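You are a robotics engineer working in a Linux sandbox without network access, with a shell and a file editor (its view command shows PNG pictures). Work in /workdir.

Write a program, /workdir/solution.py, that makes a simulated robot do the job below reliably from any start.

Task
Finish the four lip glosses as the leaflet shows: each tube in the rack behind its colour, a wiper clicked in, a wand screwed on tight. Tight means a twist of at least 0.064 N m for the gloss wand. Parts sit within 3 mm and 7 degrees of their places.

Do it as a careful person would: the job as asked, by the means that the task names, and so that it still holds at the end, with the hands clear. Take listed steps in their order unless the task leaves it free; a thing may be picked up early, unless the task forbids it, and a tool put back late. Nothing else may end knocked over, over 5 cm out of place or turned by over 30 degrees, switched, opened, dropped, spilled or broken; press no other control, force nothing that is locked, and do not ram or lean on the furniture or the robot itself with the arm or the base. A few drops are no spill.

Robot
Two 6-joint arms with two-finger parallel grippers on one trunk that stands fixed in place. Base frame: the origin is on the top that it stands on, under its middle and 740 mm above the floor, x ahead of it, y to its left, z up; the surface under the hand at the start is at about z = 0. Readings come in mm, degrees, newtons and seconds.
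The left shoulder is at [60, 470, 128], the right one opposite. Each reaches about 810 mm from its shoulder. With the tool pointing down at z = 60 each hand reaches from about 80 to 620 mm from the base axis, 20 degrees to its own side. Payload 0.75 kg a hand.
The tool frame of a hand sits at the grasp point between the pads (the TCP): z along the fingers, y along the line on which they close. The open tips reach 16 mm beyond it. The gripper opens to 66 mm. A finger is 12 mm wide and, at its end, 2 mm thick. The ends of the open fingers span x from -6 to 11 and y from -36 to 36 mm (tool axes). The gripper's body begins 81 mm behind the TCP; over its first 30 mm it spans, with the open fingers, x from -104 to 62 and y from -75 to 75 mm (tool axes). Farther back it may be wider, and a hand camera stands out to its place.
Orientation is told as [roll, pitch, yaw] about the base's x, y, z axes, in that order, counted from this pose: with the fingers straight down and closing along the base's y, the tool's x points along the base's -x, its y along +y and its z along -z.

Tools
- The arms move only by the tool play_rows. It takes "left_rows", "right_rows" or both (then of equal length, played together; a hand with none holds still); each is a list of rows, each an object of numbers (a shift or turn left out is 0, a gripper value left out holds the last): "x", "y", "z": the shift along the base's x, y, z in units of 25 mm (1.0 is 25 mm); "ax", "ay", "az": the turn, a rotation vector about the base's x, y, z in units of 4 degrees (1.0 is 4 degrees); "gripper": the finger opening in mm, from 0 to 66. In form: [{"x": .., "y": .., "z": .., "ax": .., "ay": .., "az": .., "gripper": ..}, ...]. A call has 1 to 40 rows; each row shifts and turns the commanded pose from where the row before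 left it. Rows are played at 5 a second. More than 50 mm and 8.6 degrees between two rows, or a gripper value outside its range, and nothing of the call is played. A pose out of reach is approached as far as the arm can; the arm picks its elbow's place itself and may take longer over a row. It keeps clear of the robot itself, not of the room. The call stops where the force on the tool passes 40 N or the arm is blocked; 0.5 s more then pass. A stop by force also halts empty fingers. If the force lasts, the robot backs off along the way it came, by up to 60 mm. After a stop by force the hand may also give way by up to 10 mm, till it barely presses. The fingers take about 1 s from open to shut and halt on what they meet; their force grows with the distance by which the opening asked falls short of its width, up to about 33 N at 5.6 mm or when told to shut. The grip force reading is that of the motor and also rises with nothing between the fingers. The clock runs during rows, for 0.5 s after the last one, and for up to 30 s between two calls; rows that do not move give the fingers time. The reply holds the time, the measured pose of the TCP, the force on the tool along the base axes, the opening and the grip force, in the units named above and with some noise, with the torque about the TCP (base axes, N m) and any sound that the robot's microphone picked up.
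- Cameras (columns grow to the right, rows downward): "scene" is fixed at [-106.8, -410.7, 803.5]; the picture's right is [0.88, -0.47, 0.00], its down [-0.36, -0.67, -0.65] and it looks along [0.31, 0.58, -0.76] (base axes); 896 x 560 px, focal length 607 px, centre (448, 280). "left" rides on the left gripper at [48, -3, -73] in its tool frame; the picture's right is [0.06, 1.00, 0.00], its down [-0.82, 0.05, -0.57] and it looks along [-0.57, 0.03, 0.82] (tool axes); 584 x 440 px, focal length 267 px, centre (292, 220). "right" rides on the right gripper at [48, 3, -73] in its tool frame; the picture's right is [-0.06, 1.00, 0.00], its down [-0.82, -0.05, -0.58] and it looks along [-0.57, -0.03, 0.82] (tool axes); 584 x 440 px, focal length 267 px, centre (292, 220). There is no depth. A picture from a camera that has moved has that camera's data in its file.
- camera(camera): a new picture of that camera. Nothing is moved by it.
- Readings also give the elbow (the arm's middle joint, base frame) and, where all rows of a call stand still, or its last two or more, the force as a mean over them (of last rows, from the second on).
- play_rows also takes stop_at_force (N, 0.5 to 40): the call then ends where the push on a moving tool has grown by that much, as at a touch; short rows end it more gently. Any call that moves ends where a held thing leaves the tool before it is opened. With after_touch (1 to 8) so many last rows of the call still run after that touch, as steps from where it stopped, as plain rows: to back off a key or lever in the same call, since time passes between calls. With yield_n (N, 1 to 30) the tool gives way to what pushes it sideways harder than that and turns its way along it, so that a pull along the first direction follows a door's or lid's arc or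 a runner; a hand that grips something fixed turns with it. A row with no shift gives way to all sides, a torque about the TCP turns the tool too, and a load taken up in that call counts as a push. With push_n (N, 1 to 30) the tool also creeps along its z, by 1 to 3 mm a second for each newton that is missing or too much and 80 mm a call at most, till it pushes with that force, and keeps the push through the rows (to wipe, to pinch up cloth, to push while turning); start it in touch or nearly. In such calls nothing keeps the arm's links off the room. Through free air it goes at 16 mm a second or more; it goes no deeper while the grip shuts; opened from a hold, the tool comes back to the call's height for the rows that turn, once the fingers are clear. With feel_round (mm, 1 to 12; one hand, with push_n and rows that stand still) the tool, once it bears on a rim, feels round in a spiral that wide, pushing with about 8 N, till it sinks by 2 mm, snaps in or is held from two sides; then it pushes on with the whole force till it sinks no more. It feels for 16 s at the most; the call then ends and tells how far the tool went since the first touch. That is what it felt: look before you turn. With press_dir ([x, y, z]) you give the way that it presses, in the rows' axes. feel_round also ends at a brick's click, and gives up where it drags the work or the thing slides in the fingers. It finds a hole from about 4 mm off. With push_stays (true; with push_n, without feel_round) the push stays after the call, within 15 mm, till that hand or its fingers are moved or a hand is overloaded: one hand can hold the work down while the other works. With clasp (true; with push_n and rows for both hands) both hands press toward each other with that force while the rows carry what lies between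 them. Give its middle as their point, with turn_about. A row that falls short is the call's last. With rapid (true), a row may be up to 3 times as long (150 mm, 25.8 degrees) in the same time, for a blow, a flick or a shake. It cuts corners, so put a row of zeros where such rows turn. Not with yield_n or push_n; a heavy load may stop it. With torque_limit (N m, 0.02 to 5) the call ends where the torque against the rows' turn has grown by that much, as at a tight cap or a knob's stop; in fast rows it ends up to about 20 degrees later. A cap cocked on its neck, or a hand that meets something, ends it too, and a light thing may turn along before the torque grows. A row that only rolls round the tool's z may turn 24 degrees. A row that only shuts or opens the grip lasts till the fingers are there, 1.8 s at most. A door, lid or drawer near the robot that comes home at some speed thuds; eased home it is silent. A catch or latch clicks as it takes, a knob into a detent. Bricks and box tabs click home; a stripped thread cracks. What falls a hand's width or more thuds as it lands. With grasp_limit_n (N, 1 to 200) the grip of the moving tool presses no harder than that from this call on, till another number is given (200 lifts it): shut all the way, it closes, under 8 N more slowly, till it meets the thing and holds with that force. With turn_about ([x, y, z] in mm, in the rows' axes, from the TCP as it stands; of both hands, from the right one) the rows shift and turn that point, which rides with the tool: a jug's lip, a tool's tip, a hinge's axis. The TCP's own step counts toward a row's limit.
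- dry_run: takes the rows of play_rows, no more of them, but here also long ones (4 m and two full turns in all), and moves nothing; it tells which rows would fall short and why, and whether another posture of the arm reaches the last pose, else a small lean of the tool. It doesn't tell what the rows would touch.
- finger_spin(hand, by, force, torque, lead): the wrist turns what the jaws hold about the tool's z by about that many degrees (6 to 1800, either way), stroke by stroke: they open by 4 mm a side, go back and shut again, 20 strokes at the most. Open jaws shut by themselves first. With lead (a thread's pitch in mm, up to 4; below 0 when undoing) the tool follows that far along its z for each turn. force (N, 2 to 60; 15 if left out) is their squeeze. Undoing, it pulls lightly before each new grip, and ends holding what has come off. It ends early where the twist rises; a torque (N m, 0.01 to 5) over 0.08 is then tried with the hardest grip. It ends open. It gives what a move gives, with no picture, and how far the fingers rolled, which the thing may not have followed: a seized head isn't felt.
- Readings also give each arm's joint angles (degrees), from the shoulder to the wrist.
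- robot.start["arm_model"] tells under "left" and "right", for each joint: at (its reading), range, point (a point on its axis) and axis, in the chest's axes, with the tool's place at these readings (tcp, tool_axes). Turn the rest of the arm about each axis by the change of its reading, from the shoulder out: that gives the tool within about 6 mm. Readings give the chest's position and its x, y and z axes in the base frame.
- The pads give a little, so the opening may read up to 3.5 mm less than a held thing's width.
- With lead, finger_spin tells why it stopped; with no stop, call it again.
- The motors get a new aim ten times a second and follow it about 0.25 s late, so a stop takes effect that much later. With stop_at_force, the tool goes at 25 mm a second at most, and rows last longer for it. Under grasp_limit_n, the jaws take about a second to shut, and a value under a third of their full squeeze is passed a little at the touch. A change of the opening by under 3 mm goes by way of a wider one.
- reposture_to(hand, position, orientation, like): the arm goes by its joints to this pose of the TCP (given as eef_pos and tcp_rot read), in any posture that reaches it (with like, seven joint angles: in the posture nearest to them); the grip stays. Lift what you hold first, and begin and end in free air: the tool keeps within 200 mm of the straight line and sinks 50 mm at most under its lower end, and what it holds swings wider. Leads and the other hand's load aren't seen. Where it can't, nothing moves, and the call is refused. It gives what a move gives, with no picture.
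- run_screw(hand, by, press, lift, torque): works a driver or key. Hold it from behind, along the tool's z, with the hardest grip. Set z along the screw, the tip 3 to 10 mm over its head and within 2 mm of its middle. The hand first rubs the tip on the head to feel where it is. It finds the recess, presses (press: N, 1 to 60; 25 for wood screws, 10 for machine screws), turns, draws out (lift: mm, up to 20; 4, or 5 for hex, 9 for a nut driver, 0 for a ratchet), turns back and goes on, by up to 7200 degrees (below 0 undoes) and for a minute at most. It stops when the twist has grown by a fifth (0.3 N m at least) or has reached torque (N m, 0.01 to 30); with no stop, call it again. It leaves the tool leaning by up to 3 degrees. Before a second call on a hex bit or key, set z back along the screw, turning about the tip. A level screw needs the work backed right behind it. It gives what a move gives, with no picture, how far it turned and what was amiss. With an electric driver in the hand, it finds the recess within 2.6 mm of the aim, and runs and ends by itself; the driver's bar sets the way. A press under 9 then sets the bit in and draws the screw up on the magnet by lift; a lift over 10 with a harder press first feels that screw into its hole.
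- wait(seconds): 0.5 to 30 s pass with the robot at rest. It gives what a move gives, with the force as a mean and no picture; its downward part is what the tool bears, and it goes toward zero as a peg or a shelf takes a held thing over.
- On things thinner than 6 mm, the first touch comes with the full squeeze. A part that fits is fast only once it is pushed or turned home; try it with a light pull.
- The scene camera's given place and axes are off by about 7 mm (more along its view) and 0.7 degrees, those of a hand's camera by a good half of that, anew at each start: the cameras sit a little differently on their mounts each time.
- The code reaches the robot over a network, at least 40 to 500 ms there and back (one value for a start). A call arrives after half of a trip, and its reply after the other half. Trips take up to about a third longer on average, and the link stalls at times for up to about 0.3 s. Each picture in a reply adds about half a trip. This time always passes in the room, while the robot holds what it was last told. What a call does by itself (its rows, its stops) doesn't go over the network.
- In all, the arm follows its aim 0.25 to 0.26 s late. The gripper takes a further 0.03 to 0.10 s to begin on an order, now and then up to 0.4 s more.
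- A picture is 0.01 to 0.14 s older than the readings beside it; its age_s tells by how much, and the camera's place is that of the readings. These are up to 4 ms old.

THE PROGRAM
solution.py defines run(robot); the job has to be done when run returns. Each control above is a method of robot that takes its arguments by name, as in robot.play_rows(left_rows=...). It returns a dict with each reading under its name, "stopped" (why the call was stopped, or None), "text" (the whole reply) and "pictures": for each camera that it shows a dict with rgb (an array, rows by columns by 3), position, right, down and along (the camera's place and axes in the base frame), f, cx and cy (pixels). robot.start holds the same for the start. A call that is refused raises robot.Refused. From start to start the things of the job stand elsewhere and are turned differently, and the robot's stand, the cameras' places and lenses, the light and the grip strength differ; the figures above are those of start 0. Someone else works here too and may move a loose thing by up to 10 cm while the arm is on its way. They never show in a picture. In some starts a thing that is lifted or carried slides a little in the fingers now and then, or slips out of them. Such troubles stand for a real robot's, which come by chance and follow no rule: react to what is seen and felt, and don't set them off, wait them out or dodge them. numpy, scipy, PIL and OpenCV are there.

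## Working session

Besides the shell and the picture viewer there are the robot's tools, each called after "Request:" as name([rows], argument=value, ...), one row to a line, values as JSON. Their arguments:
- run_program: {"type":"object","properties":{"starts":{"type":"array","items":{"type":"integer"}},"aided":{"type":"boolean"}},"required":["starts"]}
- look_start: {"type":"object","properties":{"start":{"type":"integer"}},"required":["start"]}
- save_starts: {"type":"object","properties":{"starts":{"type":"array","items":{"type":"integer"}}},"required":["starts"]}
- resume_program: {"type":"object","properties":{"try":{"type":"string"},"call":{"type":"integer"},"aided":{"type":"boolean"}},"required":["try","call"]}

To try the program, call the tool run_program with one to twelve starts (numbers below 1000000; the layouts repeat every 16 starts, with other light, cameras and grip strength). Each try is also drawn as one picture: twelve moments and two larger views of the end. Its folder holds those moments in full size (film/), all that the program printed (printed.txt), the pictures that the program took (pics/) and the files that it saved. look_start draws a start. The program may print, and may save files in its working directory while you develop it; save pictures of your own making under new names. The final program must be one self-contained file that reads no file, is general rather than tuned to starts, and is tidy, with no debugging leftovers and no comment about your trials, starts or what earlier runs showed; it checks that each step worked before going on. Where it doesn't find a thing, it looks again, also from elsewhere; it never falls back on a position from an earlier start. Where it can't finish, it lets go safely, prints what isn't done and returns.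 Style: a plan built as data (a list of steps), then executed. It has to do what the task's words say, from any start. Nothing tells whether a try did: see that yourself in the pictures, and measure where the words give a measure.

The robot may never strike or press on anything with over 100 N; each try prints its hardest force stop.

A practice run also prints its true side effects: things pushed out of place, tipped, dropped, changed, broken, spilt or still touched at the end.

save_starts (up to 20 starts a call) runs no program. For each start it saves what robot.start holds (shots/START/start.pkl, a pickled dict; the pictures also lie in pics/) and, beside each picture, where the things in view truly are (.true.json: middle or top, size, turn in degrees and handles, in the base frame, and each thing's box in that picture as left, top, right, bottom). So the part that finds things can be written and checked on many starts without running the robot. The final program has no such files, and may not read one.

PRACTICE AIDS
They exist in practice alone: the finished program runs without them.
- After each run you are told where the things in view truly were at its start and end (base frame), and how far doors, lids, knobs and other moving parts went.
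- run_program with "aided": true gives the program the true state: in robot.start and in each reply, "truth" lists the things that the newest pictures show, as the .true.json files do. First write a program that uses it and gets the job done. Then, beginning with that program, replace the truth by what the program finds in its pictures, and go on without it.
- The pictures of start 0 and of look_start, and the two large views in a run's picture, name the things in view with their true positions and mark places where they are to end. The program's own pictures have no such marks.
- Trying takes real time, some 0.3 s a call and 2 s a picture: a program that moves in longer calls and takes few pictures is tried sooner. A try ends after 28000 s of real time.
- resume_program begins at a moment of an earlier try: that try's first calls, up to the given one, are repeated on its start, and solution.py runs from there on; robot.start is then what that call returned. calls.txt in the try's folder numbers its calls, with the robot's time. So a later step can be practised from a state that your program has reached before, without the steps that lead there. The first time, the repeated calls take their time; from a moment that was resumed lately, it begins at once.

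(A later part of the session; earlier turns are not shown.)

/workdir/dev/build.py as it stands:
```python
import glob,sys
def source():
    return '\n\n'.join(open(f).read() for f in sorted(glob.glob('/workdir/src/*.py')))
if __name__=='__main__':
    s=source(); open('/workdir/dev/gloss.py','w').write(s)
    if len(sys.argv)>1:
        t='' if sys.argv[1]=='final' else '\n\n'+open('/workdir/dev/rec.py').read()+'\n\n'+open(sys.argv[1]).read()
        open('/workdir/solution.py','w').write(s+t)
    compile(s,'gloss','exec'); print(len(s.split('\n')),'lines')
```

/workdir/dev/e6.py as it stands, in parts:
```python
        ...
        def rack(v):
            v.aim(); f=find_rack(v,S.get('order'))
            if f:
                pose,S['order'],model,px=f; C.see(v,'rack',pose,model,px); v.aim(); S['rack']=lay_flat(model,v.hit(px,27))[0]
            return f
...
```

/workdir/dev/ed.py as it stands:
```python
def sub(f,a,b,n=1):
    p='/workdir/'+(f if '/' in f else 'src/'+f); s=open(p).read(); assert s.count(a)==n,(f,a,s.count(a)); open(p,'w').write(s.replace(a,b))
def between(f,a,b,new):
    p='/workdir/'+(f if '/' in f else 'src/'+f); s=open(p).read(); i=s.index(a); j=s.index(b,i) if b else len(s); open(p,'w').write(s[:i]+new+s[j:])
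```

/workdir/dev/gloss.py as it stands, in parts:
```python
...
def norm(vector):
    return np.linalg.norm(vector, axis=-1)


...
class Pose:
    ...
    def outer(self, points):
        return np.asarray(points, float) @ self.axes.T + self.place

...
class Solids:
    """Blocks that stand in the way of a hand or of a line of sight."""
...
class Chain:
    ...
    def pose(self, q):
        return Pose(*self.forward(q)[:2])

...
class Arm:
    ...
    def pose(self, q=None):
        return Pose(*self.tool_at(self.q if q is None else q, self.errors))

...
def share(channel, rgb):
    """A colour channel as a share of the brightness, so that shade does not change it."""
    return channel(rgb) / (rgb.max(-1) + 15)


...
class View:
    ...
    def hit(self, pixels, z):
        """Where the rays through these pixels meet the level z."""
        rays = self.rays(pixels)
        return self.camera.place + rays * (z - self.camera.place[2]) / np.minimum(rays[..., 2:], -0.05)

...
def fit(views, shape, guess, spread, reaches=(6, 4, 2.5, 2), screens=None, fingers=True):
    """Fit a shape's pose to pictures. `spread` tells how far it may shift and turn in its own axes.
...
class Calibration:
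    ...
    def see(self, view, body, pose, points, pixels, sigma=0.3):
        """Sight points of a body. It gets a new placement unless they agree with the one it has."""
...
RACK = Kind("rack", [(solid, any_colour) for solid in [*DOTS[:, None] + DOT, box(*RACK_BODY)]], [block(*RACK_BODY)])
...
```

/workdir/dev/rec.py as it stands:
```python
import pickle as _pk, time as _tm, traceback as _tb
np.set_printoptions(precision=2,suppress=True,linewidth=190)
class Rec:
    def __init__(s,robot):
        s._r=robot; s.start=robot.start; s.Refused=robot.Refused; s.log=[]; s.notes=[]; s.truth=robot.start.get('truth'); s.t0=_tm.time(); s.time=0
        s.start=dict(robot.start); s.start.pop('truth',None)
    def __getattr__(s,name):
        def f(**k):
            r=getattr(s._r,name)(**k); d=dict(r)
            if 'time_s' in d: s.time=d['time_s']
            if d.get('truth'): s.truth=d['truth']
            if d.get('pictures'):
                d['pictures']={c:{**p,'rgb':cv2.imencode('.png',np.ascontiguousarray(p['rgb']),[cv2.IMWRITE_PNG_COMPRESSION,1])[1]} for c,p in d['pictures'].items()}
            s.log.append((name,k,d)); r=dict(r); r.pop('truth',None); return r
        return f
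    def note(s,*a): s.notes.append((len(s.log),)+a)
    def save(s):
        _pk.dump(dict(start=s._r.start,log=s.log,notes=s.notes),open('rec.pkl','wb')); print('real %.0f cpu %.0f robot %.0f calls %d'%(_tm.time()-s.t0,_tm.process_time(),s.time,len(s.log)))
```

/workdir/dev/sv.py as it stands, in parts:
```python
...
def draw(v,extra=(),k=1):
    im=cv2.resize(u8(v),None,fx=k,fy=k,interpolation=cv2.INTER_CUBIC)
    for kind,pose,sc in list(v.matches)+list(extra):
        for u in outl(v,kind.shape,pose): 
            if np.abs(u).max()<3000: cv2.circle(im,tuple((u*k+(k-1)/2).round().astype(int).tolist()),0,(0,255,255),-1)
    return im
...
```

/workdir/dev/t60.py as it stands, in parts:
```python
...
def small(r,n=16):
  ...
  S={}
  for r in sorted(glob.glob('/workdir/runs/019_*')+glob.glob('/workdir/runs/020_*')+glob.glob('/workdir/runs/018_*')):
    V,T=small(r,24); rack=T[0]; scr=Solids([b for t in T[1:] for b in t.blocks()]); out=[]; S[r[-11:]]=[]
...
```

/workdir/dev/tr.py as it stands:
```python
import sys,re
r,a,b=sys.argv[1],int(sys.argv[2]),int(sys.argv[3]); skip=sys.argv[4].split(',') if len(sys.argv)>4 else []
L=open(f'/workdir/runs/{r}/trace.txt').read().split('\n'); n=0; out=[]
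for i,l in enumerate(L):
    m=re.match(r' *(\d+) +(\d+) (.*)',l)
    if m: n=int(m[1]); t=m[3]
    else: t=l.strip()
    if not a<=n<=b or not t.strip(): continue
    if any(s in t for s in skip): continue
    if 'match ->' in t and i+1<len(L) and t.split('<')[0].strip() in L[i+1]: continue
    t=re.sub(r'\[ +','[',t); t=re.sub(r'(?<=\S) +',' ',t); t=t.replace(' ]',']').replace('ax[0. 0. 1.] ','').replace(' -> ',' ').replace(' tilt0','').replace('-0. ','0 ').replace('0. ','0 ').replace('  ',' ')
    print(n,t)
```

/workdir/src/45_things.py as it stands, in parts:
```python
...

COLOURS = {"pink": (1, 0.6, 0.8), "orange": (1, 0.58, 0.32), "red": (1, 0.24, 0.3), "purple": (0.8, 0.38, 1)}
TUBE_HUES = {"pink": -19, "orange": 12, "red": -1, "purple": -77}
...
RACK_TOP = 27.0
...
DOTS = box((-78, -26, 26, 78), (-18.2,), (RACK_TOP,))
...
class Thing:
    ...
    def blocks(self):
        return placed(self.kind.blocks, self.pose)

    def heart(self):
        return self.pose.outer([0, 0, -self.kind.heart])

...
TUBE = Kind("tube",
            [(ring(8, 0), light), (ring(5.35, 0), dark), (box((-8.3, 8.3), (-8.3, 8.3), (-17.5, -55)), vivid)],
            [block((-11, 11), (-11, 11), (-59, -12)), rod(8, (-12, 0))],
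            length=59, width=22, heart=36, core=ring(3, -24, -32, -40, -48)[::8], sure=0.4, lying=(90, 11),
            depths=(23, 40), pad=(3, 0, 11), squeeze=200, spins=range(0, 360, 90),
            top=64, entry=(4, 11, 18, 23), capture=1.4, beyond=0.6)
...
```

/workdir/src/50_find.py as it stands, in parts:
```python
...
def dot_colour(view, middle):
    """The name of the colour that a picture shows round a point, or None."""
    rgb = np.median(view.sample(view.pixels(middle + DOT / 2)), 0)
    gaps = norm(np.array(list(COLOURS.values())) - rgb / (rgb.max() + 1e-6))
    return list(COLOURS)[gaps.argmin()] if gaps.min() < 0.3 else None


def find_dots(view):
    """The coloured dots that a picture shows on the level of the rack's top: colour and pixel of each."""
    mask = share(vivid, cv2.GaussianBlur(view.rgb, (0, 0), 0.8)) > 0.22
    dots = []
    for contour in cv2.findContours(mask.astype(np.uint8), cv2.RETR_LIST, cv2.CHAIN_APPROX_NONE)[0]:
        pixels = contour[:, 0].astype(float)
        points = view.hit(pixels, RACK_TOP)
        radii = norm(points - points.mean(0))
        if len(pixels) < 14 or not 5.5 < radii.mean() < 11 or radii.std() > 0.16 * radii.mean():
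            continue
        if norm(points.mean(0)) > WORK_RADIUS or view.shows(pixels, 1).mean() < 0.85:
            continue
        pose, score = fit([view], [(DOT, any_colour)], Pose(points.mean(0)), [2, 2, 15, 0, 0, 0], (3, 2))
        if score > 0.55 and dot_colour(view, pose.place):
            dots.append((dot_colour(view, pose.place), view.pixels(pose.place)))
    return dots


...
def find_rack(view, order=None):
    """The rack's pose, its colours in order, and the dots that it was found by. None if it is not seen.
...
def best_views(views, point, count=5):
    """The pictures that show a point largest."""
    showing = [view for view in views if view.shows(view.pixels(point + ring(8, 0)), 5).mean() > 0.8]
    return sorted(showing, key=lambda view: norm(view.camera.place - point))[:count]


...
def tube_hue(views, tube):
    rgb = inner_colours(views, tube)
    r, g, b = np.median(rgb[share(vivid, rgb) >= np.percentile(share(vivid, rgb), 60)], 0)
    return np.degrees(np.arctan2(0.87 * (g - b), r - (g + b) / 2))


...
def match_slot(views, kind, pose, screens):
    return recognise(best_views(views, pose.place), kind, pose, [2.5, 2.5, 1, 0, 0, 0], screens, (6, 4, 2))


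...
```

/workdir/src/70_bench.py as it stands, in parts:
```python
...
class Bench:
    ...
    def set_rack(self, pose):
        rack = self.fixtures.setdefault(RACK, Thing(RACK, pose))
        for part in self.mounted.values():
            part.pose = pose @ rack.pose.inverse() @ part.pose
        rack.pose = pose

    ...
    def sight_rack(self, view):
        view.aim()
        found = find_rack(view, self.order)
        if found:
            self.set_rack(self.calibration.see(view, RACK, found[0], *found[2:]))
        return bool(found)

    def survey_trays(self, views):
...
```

```bash
cd /workdir/dev; export OMP_NUM_THREADS=1; python - <<'EOF'
from ed import *
sub('45_things.py','"pink": (1, 0.6, 0.8), "orange": (1, 0.58, 0.32), "red": (1, 0.24, 0.3), "purple": (0.8, 0.38, 1)','"pink": (1, 0.68, 0.84), "orange": (1, 0.6, 0.33), "red": (1, 0.25, 0.3), "purple": (0.83, 0.43, 1)')
sub('50_find.py','if gaps.min() < 0.3 else None','if gaps.min() < 0.3 and share(vivid, rgb) > 0.085 else None')
between('50_find.py','    mask = share(vivid','        if norm(points.mean(0)) > WORK','''    image, dots = share(vivid, cv2.GaussianBlur(view.rgb, (0, 0), 0.8)), []
    masks = [(image > level).astype(np.uint8) for level in (0.22, 0.14, 0.09)]      # bright light bleaches them
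    contours = [each for mask in masks for each in cv2.findContours(mask, cv2.RETR_LIST, cv2.CHAIN_APPROX_NONE)[0]]
    for contour in contours:
        pixels = contour[:, 0].astype(float)
        if len(pixels) < 14 or any(norm(pixel - pixels.mean(0)) < 8 for _, pixel in dots):
            continue
        points = view.hit(pixels, RACK_TOP)
        radii = norm(points - points.mean(0))
        if not 5.5 < radii.mean() < 11 or radii.std() > 0.16 * radii.mean():
            continue
''')
EOF
python build.py; cat > t61.py <<'EOF'
from t60 import *
for r in sorted(glob.glob('/workdir/runs/019_*')+glob.glob('/workdir/runs/020_*'))[int(sys.argv[1])::2]:
    V,T=small(r,24); rack=T[0]; F=[find_rack(v) for v in V[:16]]; G=[find_rack(v,list(COLOURS)) for v in V]
    bad=lambda f:norm(f[0].outer(DOTS)-rack.pose.outer(DOTS)).max()>6
    D=[(n,v.hit(p,27)) for v in V for n,p in find_dots(v)]; true=[norm(rack.pose.outer(DOTS[list(COLOURS).index(n)])-p)<6 for n,p in D]
    tubes=[t for t in T if t.kind is TUBE]; scr=Solids([b for t in T[:4] for b in t.blocks()])
    print(r[-2:],'4dots',sum(map(bool,F)),'bad',sum(bad(f) for f in F if f),'known',sum(map(bool,G)),'bad',sum(bad(f) for f in G if f),'pink',sum(t and n=='pink' for t,(n,_) in zip(true,D)),'false',len(D)-sum(true),
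      *['%s %.0f %.2f'%(t.colour[:2],tube_hue(best_views(V,t.heart()),t),match_slot(V,TUBE,t.pose,scr)[1]) for t in sorted(tubes,key=lambda t:t.colour)],flush=True)
EOF
(python t61.py 0 > /tmp/a.txt &); python t61.py 1 > /tmp/b.txt; sleep 6; sort /tmp/a.txt /tmp/b.txt
```

```text
1926 lines
48 4dots 6 bad 0 known 16 bad 0 pink 16 false 27 or 14 0.59 pi -14 0.70 pu -78 0.60 re 1 0.73
49 4dots 5 bad 0 known 21 bad 0 pink 19 false 28 or 8 0.69 pi -19 0.75 pu -78 0.63 re 1 0.77
51 4dots 6 bad 0 known 23 bad 0 pink 18 false 24 or 7 0.70 pi -20 0.70 pu -77 0.59 re -2 0.67
52 4dots 5 bad 0 known 16 bad 0 pink 13 false 2 or 15 0.62 pi -17 0.68 pu -76 0.60 re -4 0.68
53 4dots 5 bad 0 known 23 bad 2 pink 18 false 15 or 14 0.76 pi -17 0.77 pu -77 0.70 re -1 0.72
54 4dots 7 bad 0 known 19 bad 1 pink 15 false 28 or 12 0.69 pi -23 0.75 pu -72 0.64 re -3 0.75
55 4dots 1 bad 0 known 22 bad 0 pink 17 false 31 or 12 0.73 pi -21 0.75 pu -74 0.69 re 1 0.73
58 4dots 7 bad 0 known 24 bad 0 pink 20 false 20 or 14 0.72 pi -17 0.70 pu -72 0.66 re -1 0.64
59 4dots 4 bad 0 known 23 bad 0 pink 18 false 24 or 14 0.77 pi -18 0.71 pu -73 0.67 re 2 0.73
60 4dots 4 bad 0 known 19 bad 0 pink 16 false 23 or 8 0.72 pi -18 0.74 pu -78 0.61 re -5 0.71
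61 4dots 6 bad 0 known 20 bad 0 pink 20 false 24 or 14 0.72 pi -18 0.76 pu -78 0.66 re -2 0.67
62 4dots 6 bad 0 known 22 bad 0 pink 18 false 19 or 15 0.60 pi -17 0.72 pu -79 0.52 re -1 0.67
65 4dots 6 bad 0 known 21 bad 0 pink 18 false 25 or 10 0.69 pi -17 0.75 pu -75 0.62 re -2 0.75
66 4dots 6 bad 0 known 18 bad 0 pink 18 false 24 or 14 0.73 pi -17 0.73 pu -61 0.68 re 1 0.72
67 4dots 7 bad 0 known 22 bad 0 pink 18 false 26 or 18 0.70 pi -16 0.74 pu -78 0.66 re -1 0.72
68 4dots 5 bad 0 known 16 bad 0 pink 14 false 5 or 11 0.53 pi -15 0.62 pu -76 0.55 re -3 0.62
69 4dots 5 bad 0 known 21 bad 0 pink 17 false 9 or 8 0.73 pi -19 0.75 pu -77 0.67 re -0 0.73
70 4dots 5 bad 0 known 16 bad 0 pink 13 false 27 or 14 0.67 pi -18 0.71 pu -72 0.58 re -1 0.72
71 4dots 3 bad 0 known 22 bad 0 pink 17 false 20 or 12 0.69 pi -16 0.72 pu -76 0.66 re -4 0.71
72 4dots 7 bad 0 known 19 bad 0 pink 17 false 29 or 9 0.67 pi -22 0.72 pu -73 0.62 re -0 0.75
74 4dots 9 bad 0 known 24 bad 0 pink 21 false 24 or 14 0.75 pi -21 0.74 pu -74 0.68 re -0 0.70
75 4dots 4 bad 0 known 22 bad 1 pink 18 false 30 or 11 0.75 pi -16 0.75 pu -73 0.69 re -5 0.73
77 4dots 7 bad 0 known 20 bad 0 pink 20 false 29 or 12 0.74 pi -19 0.76 pu -77 0.63 re -4 0.68
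81 4dots 5 bad 0 known 21 bad 0 pink 18 false 25 or 9 0.67 pi -15 0.74 pu -70 0.70 re 1 0.70
```

```bash
cd /workdir/dev; export OMP_NUM_THREADS=1; for k in 68 70 71 72 74; do echo == $k; grep -n "RAISED" ../runs/020_start$k/trace.txt | cut -c1-150 | grep -v "four col"; done
```

```text
== 68
311: 411    789   take RAISED Trouble('the wand is not where it was seen')
312: 411    789 mount RAISED Trouble('the wand is not where it was seen')
== 70
391: 571   1089   find_seat RAISED Trouble('the rack is not where it was seen')
401: 587   1123 mount RAISED Trouble('the rack is not where it was seen')
== 71
164: 189    461       settle RAISED Trouble('the left arm was stopped: stopped in row 3 (left hand): the force on the tool passed its limit at 40 N (t
165: 189    461     take RAISED Trouble('the left arm was stopped: stopped in row 3 (left hand): the force on the tool passed its limit at 40 N (the r
166: 189    461   choose_grasp RAISED Trouble('the left arm was stopped: stopped in row 3 (left hand): the force on the tool passed its limit at 40 N 
167: 189    461 mount RAISED Trouble('the left arm was stopped: stopped in row 3 (left hand): the force on the tool passed its limit at 40 N (the read
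== 72
155: 220    451   take RAISED Trouble('the wiper is not where it was seen')
156: 220    451 mount RAISED Trouble('the wiper is not where it was seen')
== 74
387: 515    986   choose_grasp RAISED Trouble('no wand for the purple gloss is in the pictures')
388: 515    986 mount RAISED Trouble('no wand for the purple gloss is in the pictures')
```

```bash
cd /workdir/dev; export OMP_NUM_THREADS=1; python - <<'EOF'
from t60 import *
ims=[]
for r in ('019_start53','019_start54','020_start75'):
    V,T=small(r,24); rack=T[0]; sc=[]
    for v in V:
        f=find_rack(v,list(COLOURS))
        if not f: continue
        s=fit([v],RACK.shape,f[0],[3,3,8,1,1,1.5],(8,5,3,2))[1]; gap=norm(f[0].outer(DOTS)-rack.pose.outer(DOTS)).max(); sc.append('%d:%.2f'%(len(f[2]),s))
        if gap>6: print(r,v.i,len(f[2]),'gap %.0f score %.2f'%(gap,s),f[0].place); ims.append(draw(v,[(RACK,f[0],0)],0.7) if hasattr(v,'matches') or not setattr(v,'matches',[]) else 0)
    print(*sc)
cv2.imwrite('/tmp/s.png',np.hstack(ims)[...,::-1])
EOF
```

```text
019_start53 6 2 gap 389 score 0.37 [406.34 205.94   0.  ]
019_start53 8 2 gap 392 score 0.33 [410.29 205.77   0.  ]
2:0.92 2:0.37 2:0.33 2:0.66 2:0.88 3:0.86 4:0.87 4:0.75 2:0.87 2:0.57 4:0.72 4:0.98 3:0.64 2:0.84 4:0.65 4:0.74 4:0.79 4:0.93 4:0.67 4:0.86 4:0.92 4:0.81 4:0.95
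019_start54 27 2 gap 271 score 0.25 [472.3  -51.74   0.  ]
4:0.83 4:0.84 4:0.90 4:0.97 3:0.95 4:0.97 4:0.60 2:0.25 4:0.89 2:0.81 2:0.54 4:0.89 4:0.83 4:0.78 3:0.81 4:0.87 4:0.91 4:0.80 4:0.79
020_start75 14 2 gap 323 score 0.41 [384.42 155.35   0.  ]
2:0.91 3:0.86 2:0.96 2:0.87 3:0.95 4:0.89 2:0.41 4:0.85 3:0.76 2:0.93 2:0.52 3:0.97 4:0.94 4:0.88 4:0.73 4:0.76 4:0.83 4:0.85 4:0.94 4:0.86 4:0.82 3:0.95
```

View /tmp/s.png

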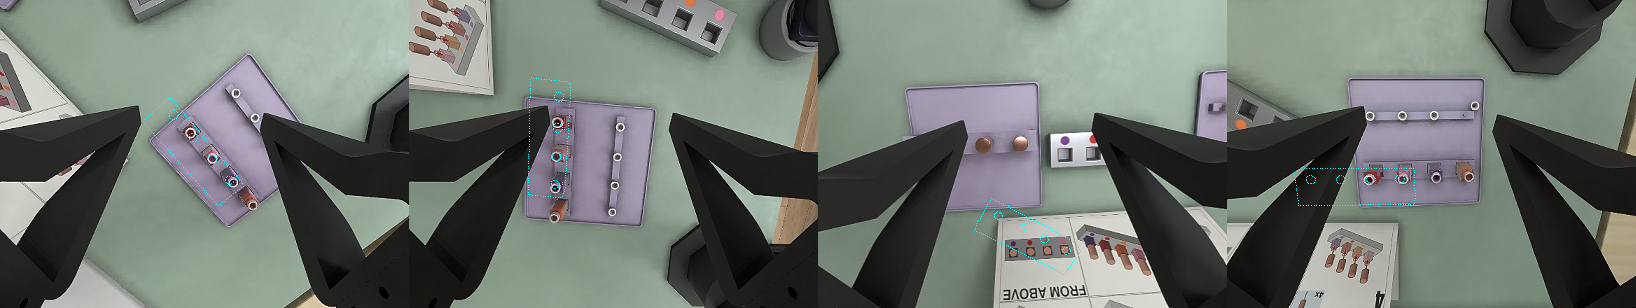

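```bash
cd /workdir/dev; export OMP_NUM_THREADS=1; python - <<'EOF'
from ed import *
sub('70_bench.py','''        found = find_rack(view, self.order)
        if found:
            self.set_rack(self.calibration.see(view, RACK, found[0], *found[2:]))
        return bool(found)
''','''        pose, _, points, pixels = find_rack(view, self.order) or [None] * 4
        seen = bool(pose) and (len(points) == 4 or fit([view], RACK.shape, pose, [3, 3, 8, 1, 1, 1.5])[1] > 0.5)
        if seen:
            self.set_rack(self.calibration.see(view, RACK, pose, points, pixels))
        return seen
''')
EOF
python build.py; python tr.py 020_start68 375 452 'settle,<tube,<wiper,tray,leaflet' | cut -c1-190 | grep -v "^[0-9]* \["; echo; python tr.py 020_start72 214 262 'settle,<tube,<wand,tray,leaflet' | cut -c1-190| grep -v "^[0-9]* \[" ; echo; python tr.py 020_start74 495 560 'settle,<tube,<wiper,tray,leaflet' | cut -c1-190| grep -v "^[0-9]* \["
```

```text
1927 lines
381     let_in False off [-0.1 1.6 40.2]
384      match view383 <wand [219.3 41. 122.9] ax[-0.99 0 0.1] err[-3.9 2. -5.1] tilt91> 0.61
384     check_load P[-15.9 0.1 8.2][-0.99 0.01 -0.17]
397     let_in True off [-0.1 0.1 0.3]
398     grip (32.6,): 33.2
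399    release <wand [220.9 40.1 11.9] ax[-1. 0 -0.] err[-2.1 3.2 -0.1] tilt90>
399   examine wand [238.9 40.2 11.9]
407   examine 3 views, last loose <wand [220.7 39.6 11.] ax[-1. 0 -0.02] err[-2.3 2.6 -0.3] tilt90>
407  choose_grasp cost 11.5 left <wand [220.7 39.6 11.] ax[-1. 0 -0.02] err[-2.3 2.6 -0.3] tilt90> lean 50 spin 0 n1 open 34
407  take cost 11.5 left <wand [220.7 39.6 11.] ax[-1. 0 -0.02] err[-2.3 2.6 -0.3] tilt90> lean 50 spin 0 n1 open 34
409   match view408 <wand [221.4 39.2 11.2] ax[-1. 0 -0.02] err[-1.6 2.3 -0.] tilt90> 0.78
411   match view410 <wand [223.4 36.4 11.3] ax[-1. 0.01 -0.02] err[17.4 -47.2 -0.] tilt91> 0.01
411  take RAISED Trouble('the wand is not where it was seen')
411 mount RAISED Trouble('the wand is not where it was seen')
411 survey 0
445  examine wand [239.4 39.3 11.6]

216 mount wiper pink
216  choose_grasp cost 3.4 left <wiper [247.3 295.7 18.6] ax[0 -0.02 1.] err[-3.6 -0.1 1.6]> lean -0 spin 0 n1 open 26
216  take cost 3.4 left <wiper [247.3 295.7 18.6] ax[0 -0.02 1.] err[-3.6 -0.1 1.6]> lean -0 spin 0 n1 open 26
218   match view217 <wiper [247.4 296.1 18.4] ax[0 -0.02 1.] err[-3.6 0.2 1.4]> 0.98
220   match view219 <wiper [249.2 295.8 18.4] ax[0 -0.02 1.] err[18.2 44.9 -8.6]> 0.06
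220  take RAISED Trouble('the wiper is not where it was seen')
220 mount RAISED Trouble('the wiper is not where it was seen')
220 survey 0
254  examine wiper [247.4 296.1 16.4]
262  examine wiper [265.4 245. 16.2]

496    match view495 <wand [291.2 62.5 170.8] ax[0 -0.01 1.] err[6.4 0.9 0.8] tilt1> 0.84
496   check_load P[-2.3 0.1 -8.][-0.33 0.01 -0.94]
496   see_rack P[269.2 45.7 -0.7][0 0 1.]
496  see_seat P[289.5 63. 95.3][0 0 1.]
511  let_in True off [0.4 0.3 1.4]
512   grip (32.6,): 32.4
513  release <wand [289.7 63. 96.7] ax[0 0 1.] err[6.9 0.1 0.7]>
515  match view514 <wand [289.5 63.4 96.7] err[6.5 0.4 0.7]> 0.80
515 mount wand purple
515  choose_grasp RAISED Trouble('no wand for the purple gloss is in the pictures')
515 mount RAISED Trouble('no wand for the purple gloss is in the pictures')
515 survey 0
549  examine wand [240.1 -86.4 11.5]
556  examine 3 views, last loose <wand [257.8 -86.3 11.4] ax[1. 0 -0.01] err[5.8 1.7 -0.1] tilt90>
556 survey 
556 <rack [268.4 45.3 0.] err[5.4 1.3 -0.5]>
556 mount wand purple
556  choose_grasp cost 12.7 right <wand [257.8 -86.3 11.4] ax[1. 0 -0.01] err[5.8 1.7 -0.1] tilt90> lean 50 spin 0 n1 open 34
556  take cost 12.7 right <wand [257.8 -86.3 11.4] ax[1. 0 -0.01] err[5.8 1.7 -0.1] tilt90> lean 50 spin 0 n1 open 34
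558   match view557 <wand [258.2 -86.5 11.6] ax[1. 0 -0.01] err[6.2 1.5 0.1] tilt90> 0.76
560   match view559 <wand [258.8 -86.7 12.5] ax[1. 0 -0.01] err[6.8 1.4 0.9] tilt90> 0.77
```

```bash
cd /workdir; ls; wc -l src/*; ls runs | tail -15; cat dev/build.py; cat dev/ed.py
```

```text
dev
pics
runs
shots
solution.py
src
start0
  162 src/10_base.py
  223 src/20_arm.py
  179 src/30_view.py
  122 src/40_calibration.py
   89 src/45_things.py
  239 src/50_find.py
  162 src/60_room.py
  254 src/70_bench.py
  318 src/80_carry.py
  107 src/85_finish.py
   51 src/90_plan.py
 1906 total
019_start60
019_start61
019_start62
020_start65
020_start66
020_start67
020_start68
020_start69
020_start70
020_start71
020_start72
020_start74
020_start75
020_start77
020_start81
import glob,sys
def source():
    return '\n\n'.join(open(f).read() for f in sorted(glob.glob('/workdir/src/*.py')))
if __name__=='__main__':
    s=source(); open('/workdir/dev/gloss.py','w').write(s)
    if len(sys.argv)>1:
        t='' if sys.argv[1]=='final' else '\n\n'+open('/workdir/dev/rec.py').read()+'\n\n'+open(sys.argv[1]).read()
        open('/workdir/solution.py','w').write(s+t)
    compile(s,'gloss','exec'); print(len(s.split('\n')),'lines')
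def sub(f,a,b,n=1):
    p='/workdir/'+(f if '/' in f else 'src/'+f); s=open(p).read(); assert s.count(a)==n,(f,a,s.count(a)); open(p,'w').write(s.replace(a,b))
def between(f,a,b,new):
    p='/workdir/'+(f if '/' in f else 'src/'+f); s=open(p).read(); i=s.index(a); j=s.index(b,i) if b else len(s); open(p,'w').write(s[:i]+new+s[j:])
```

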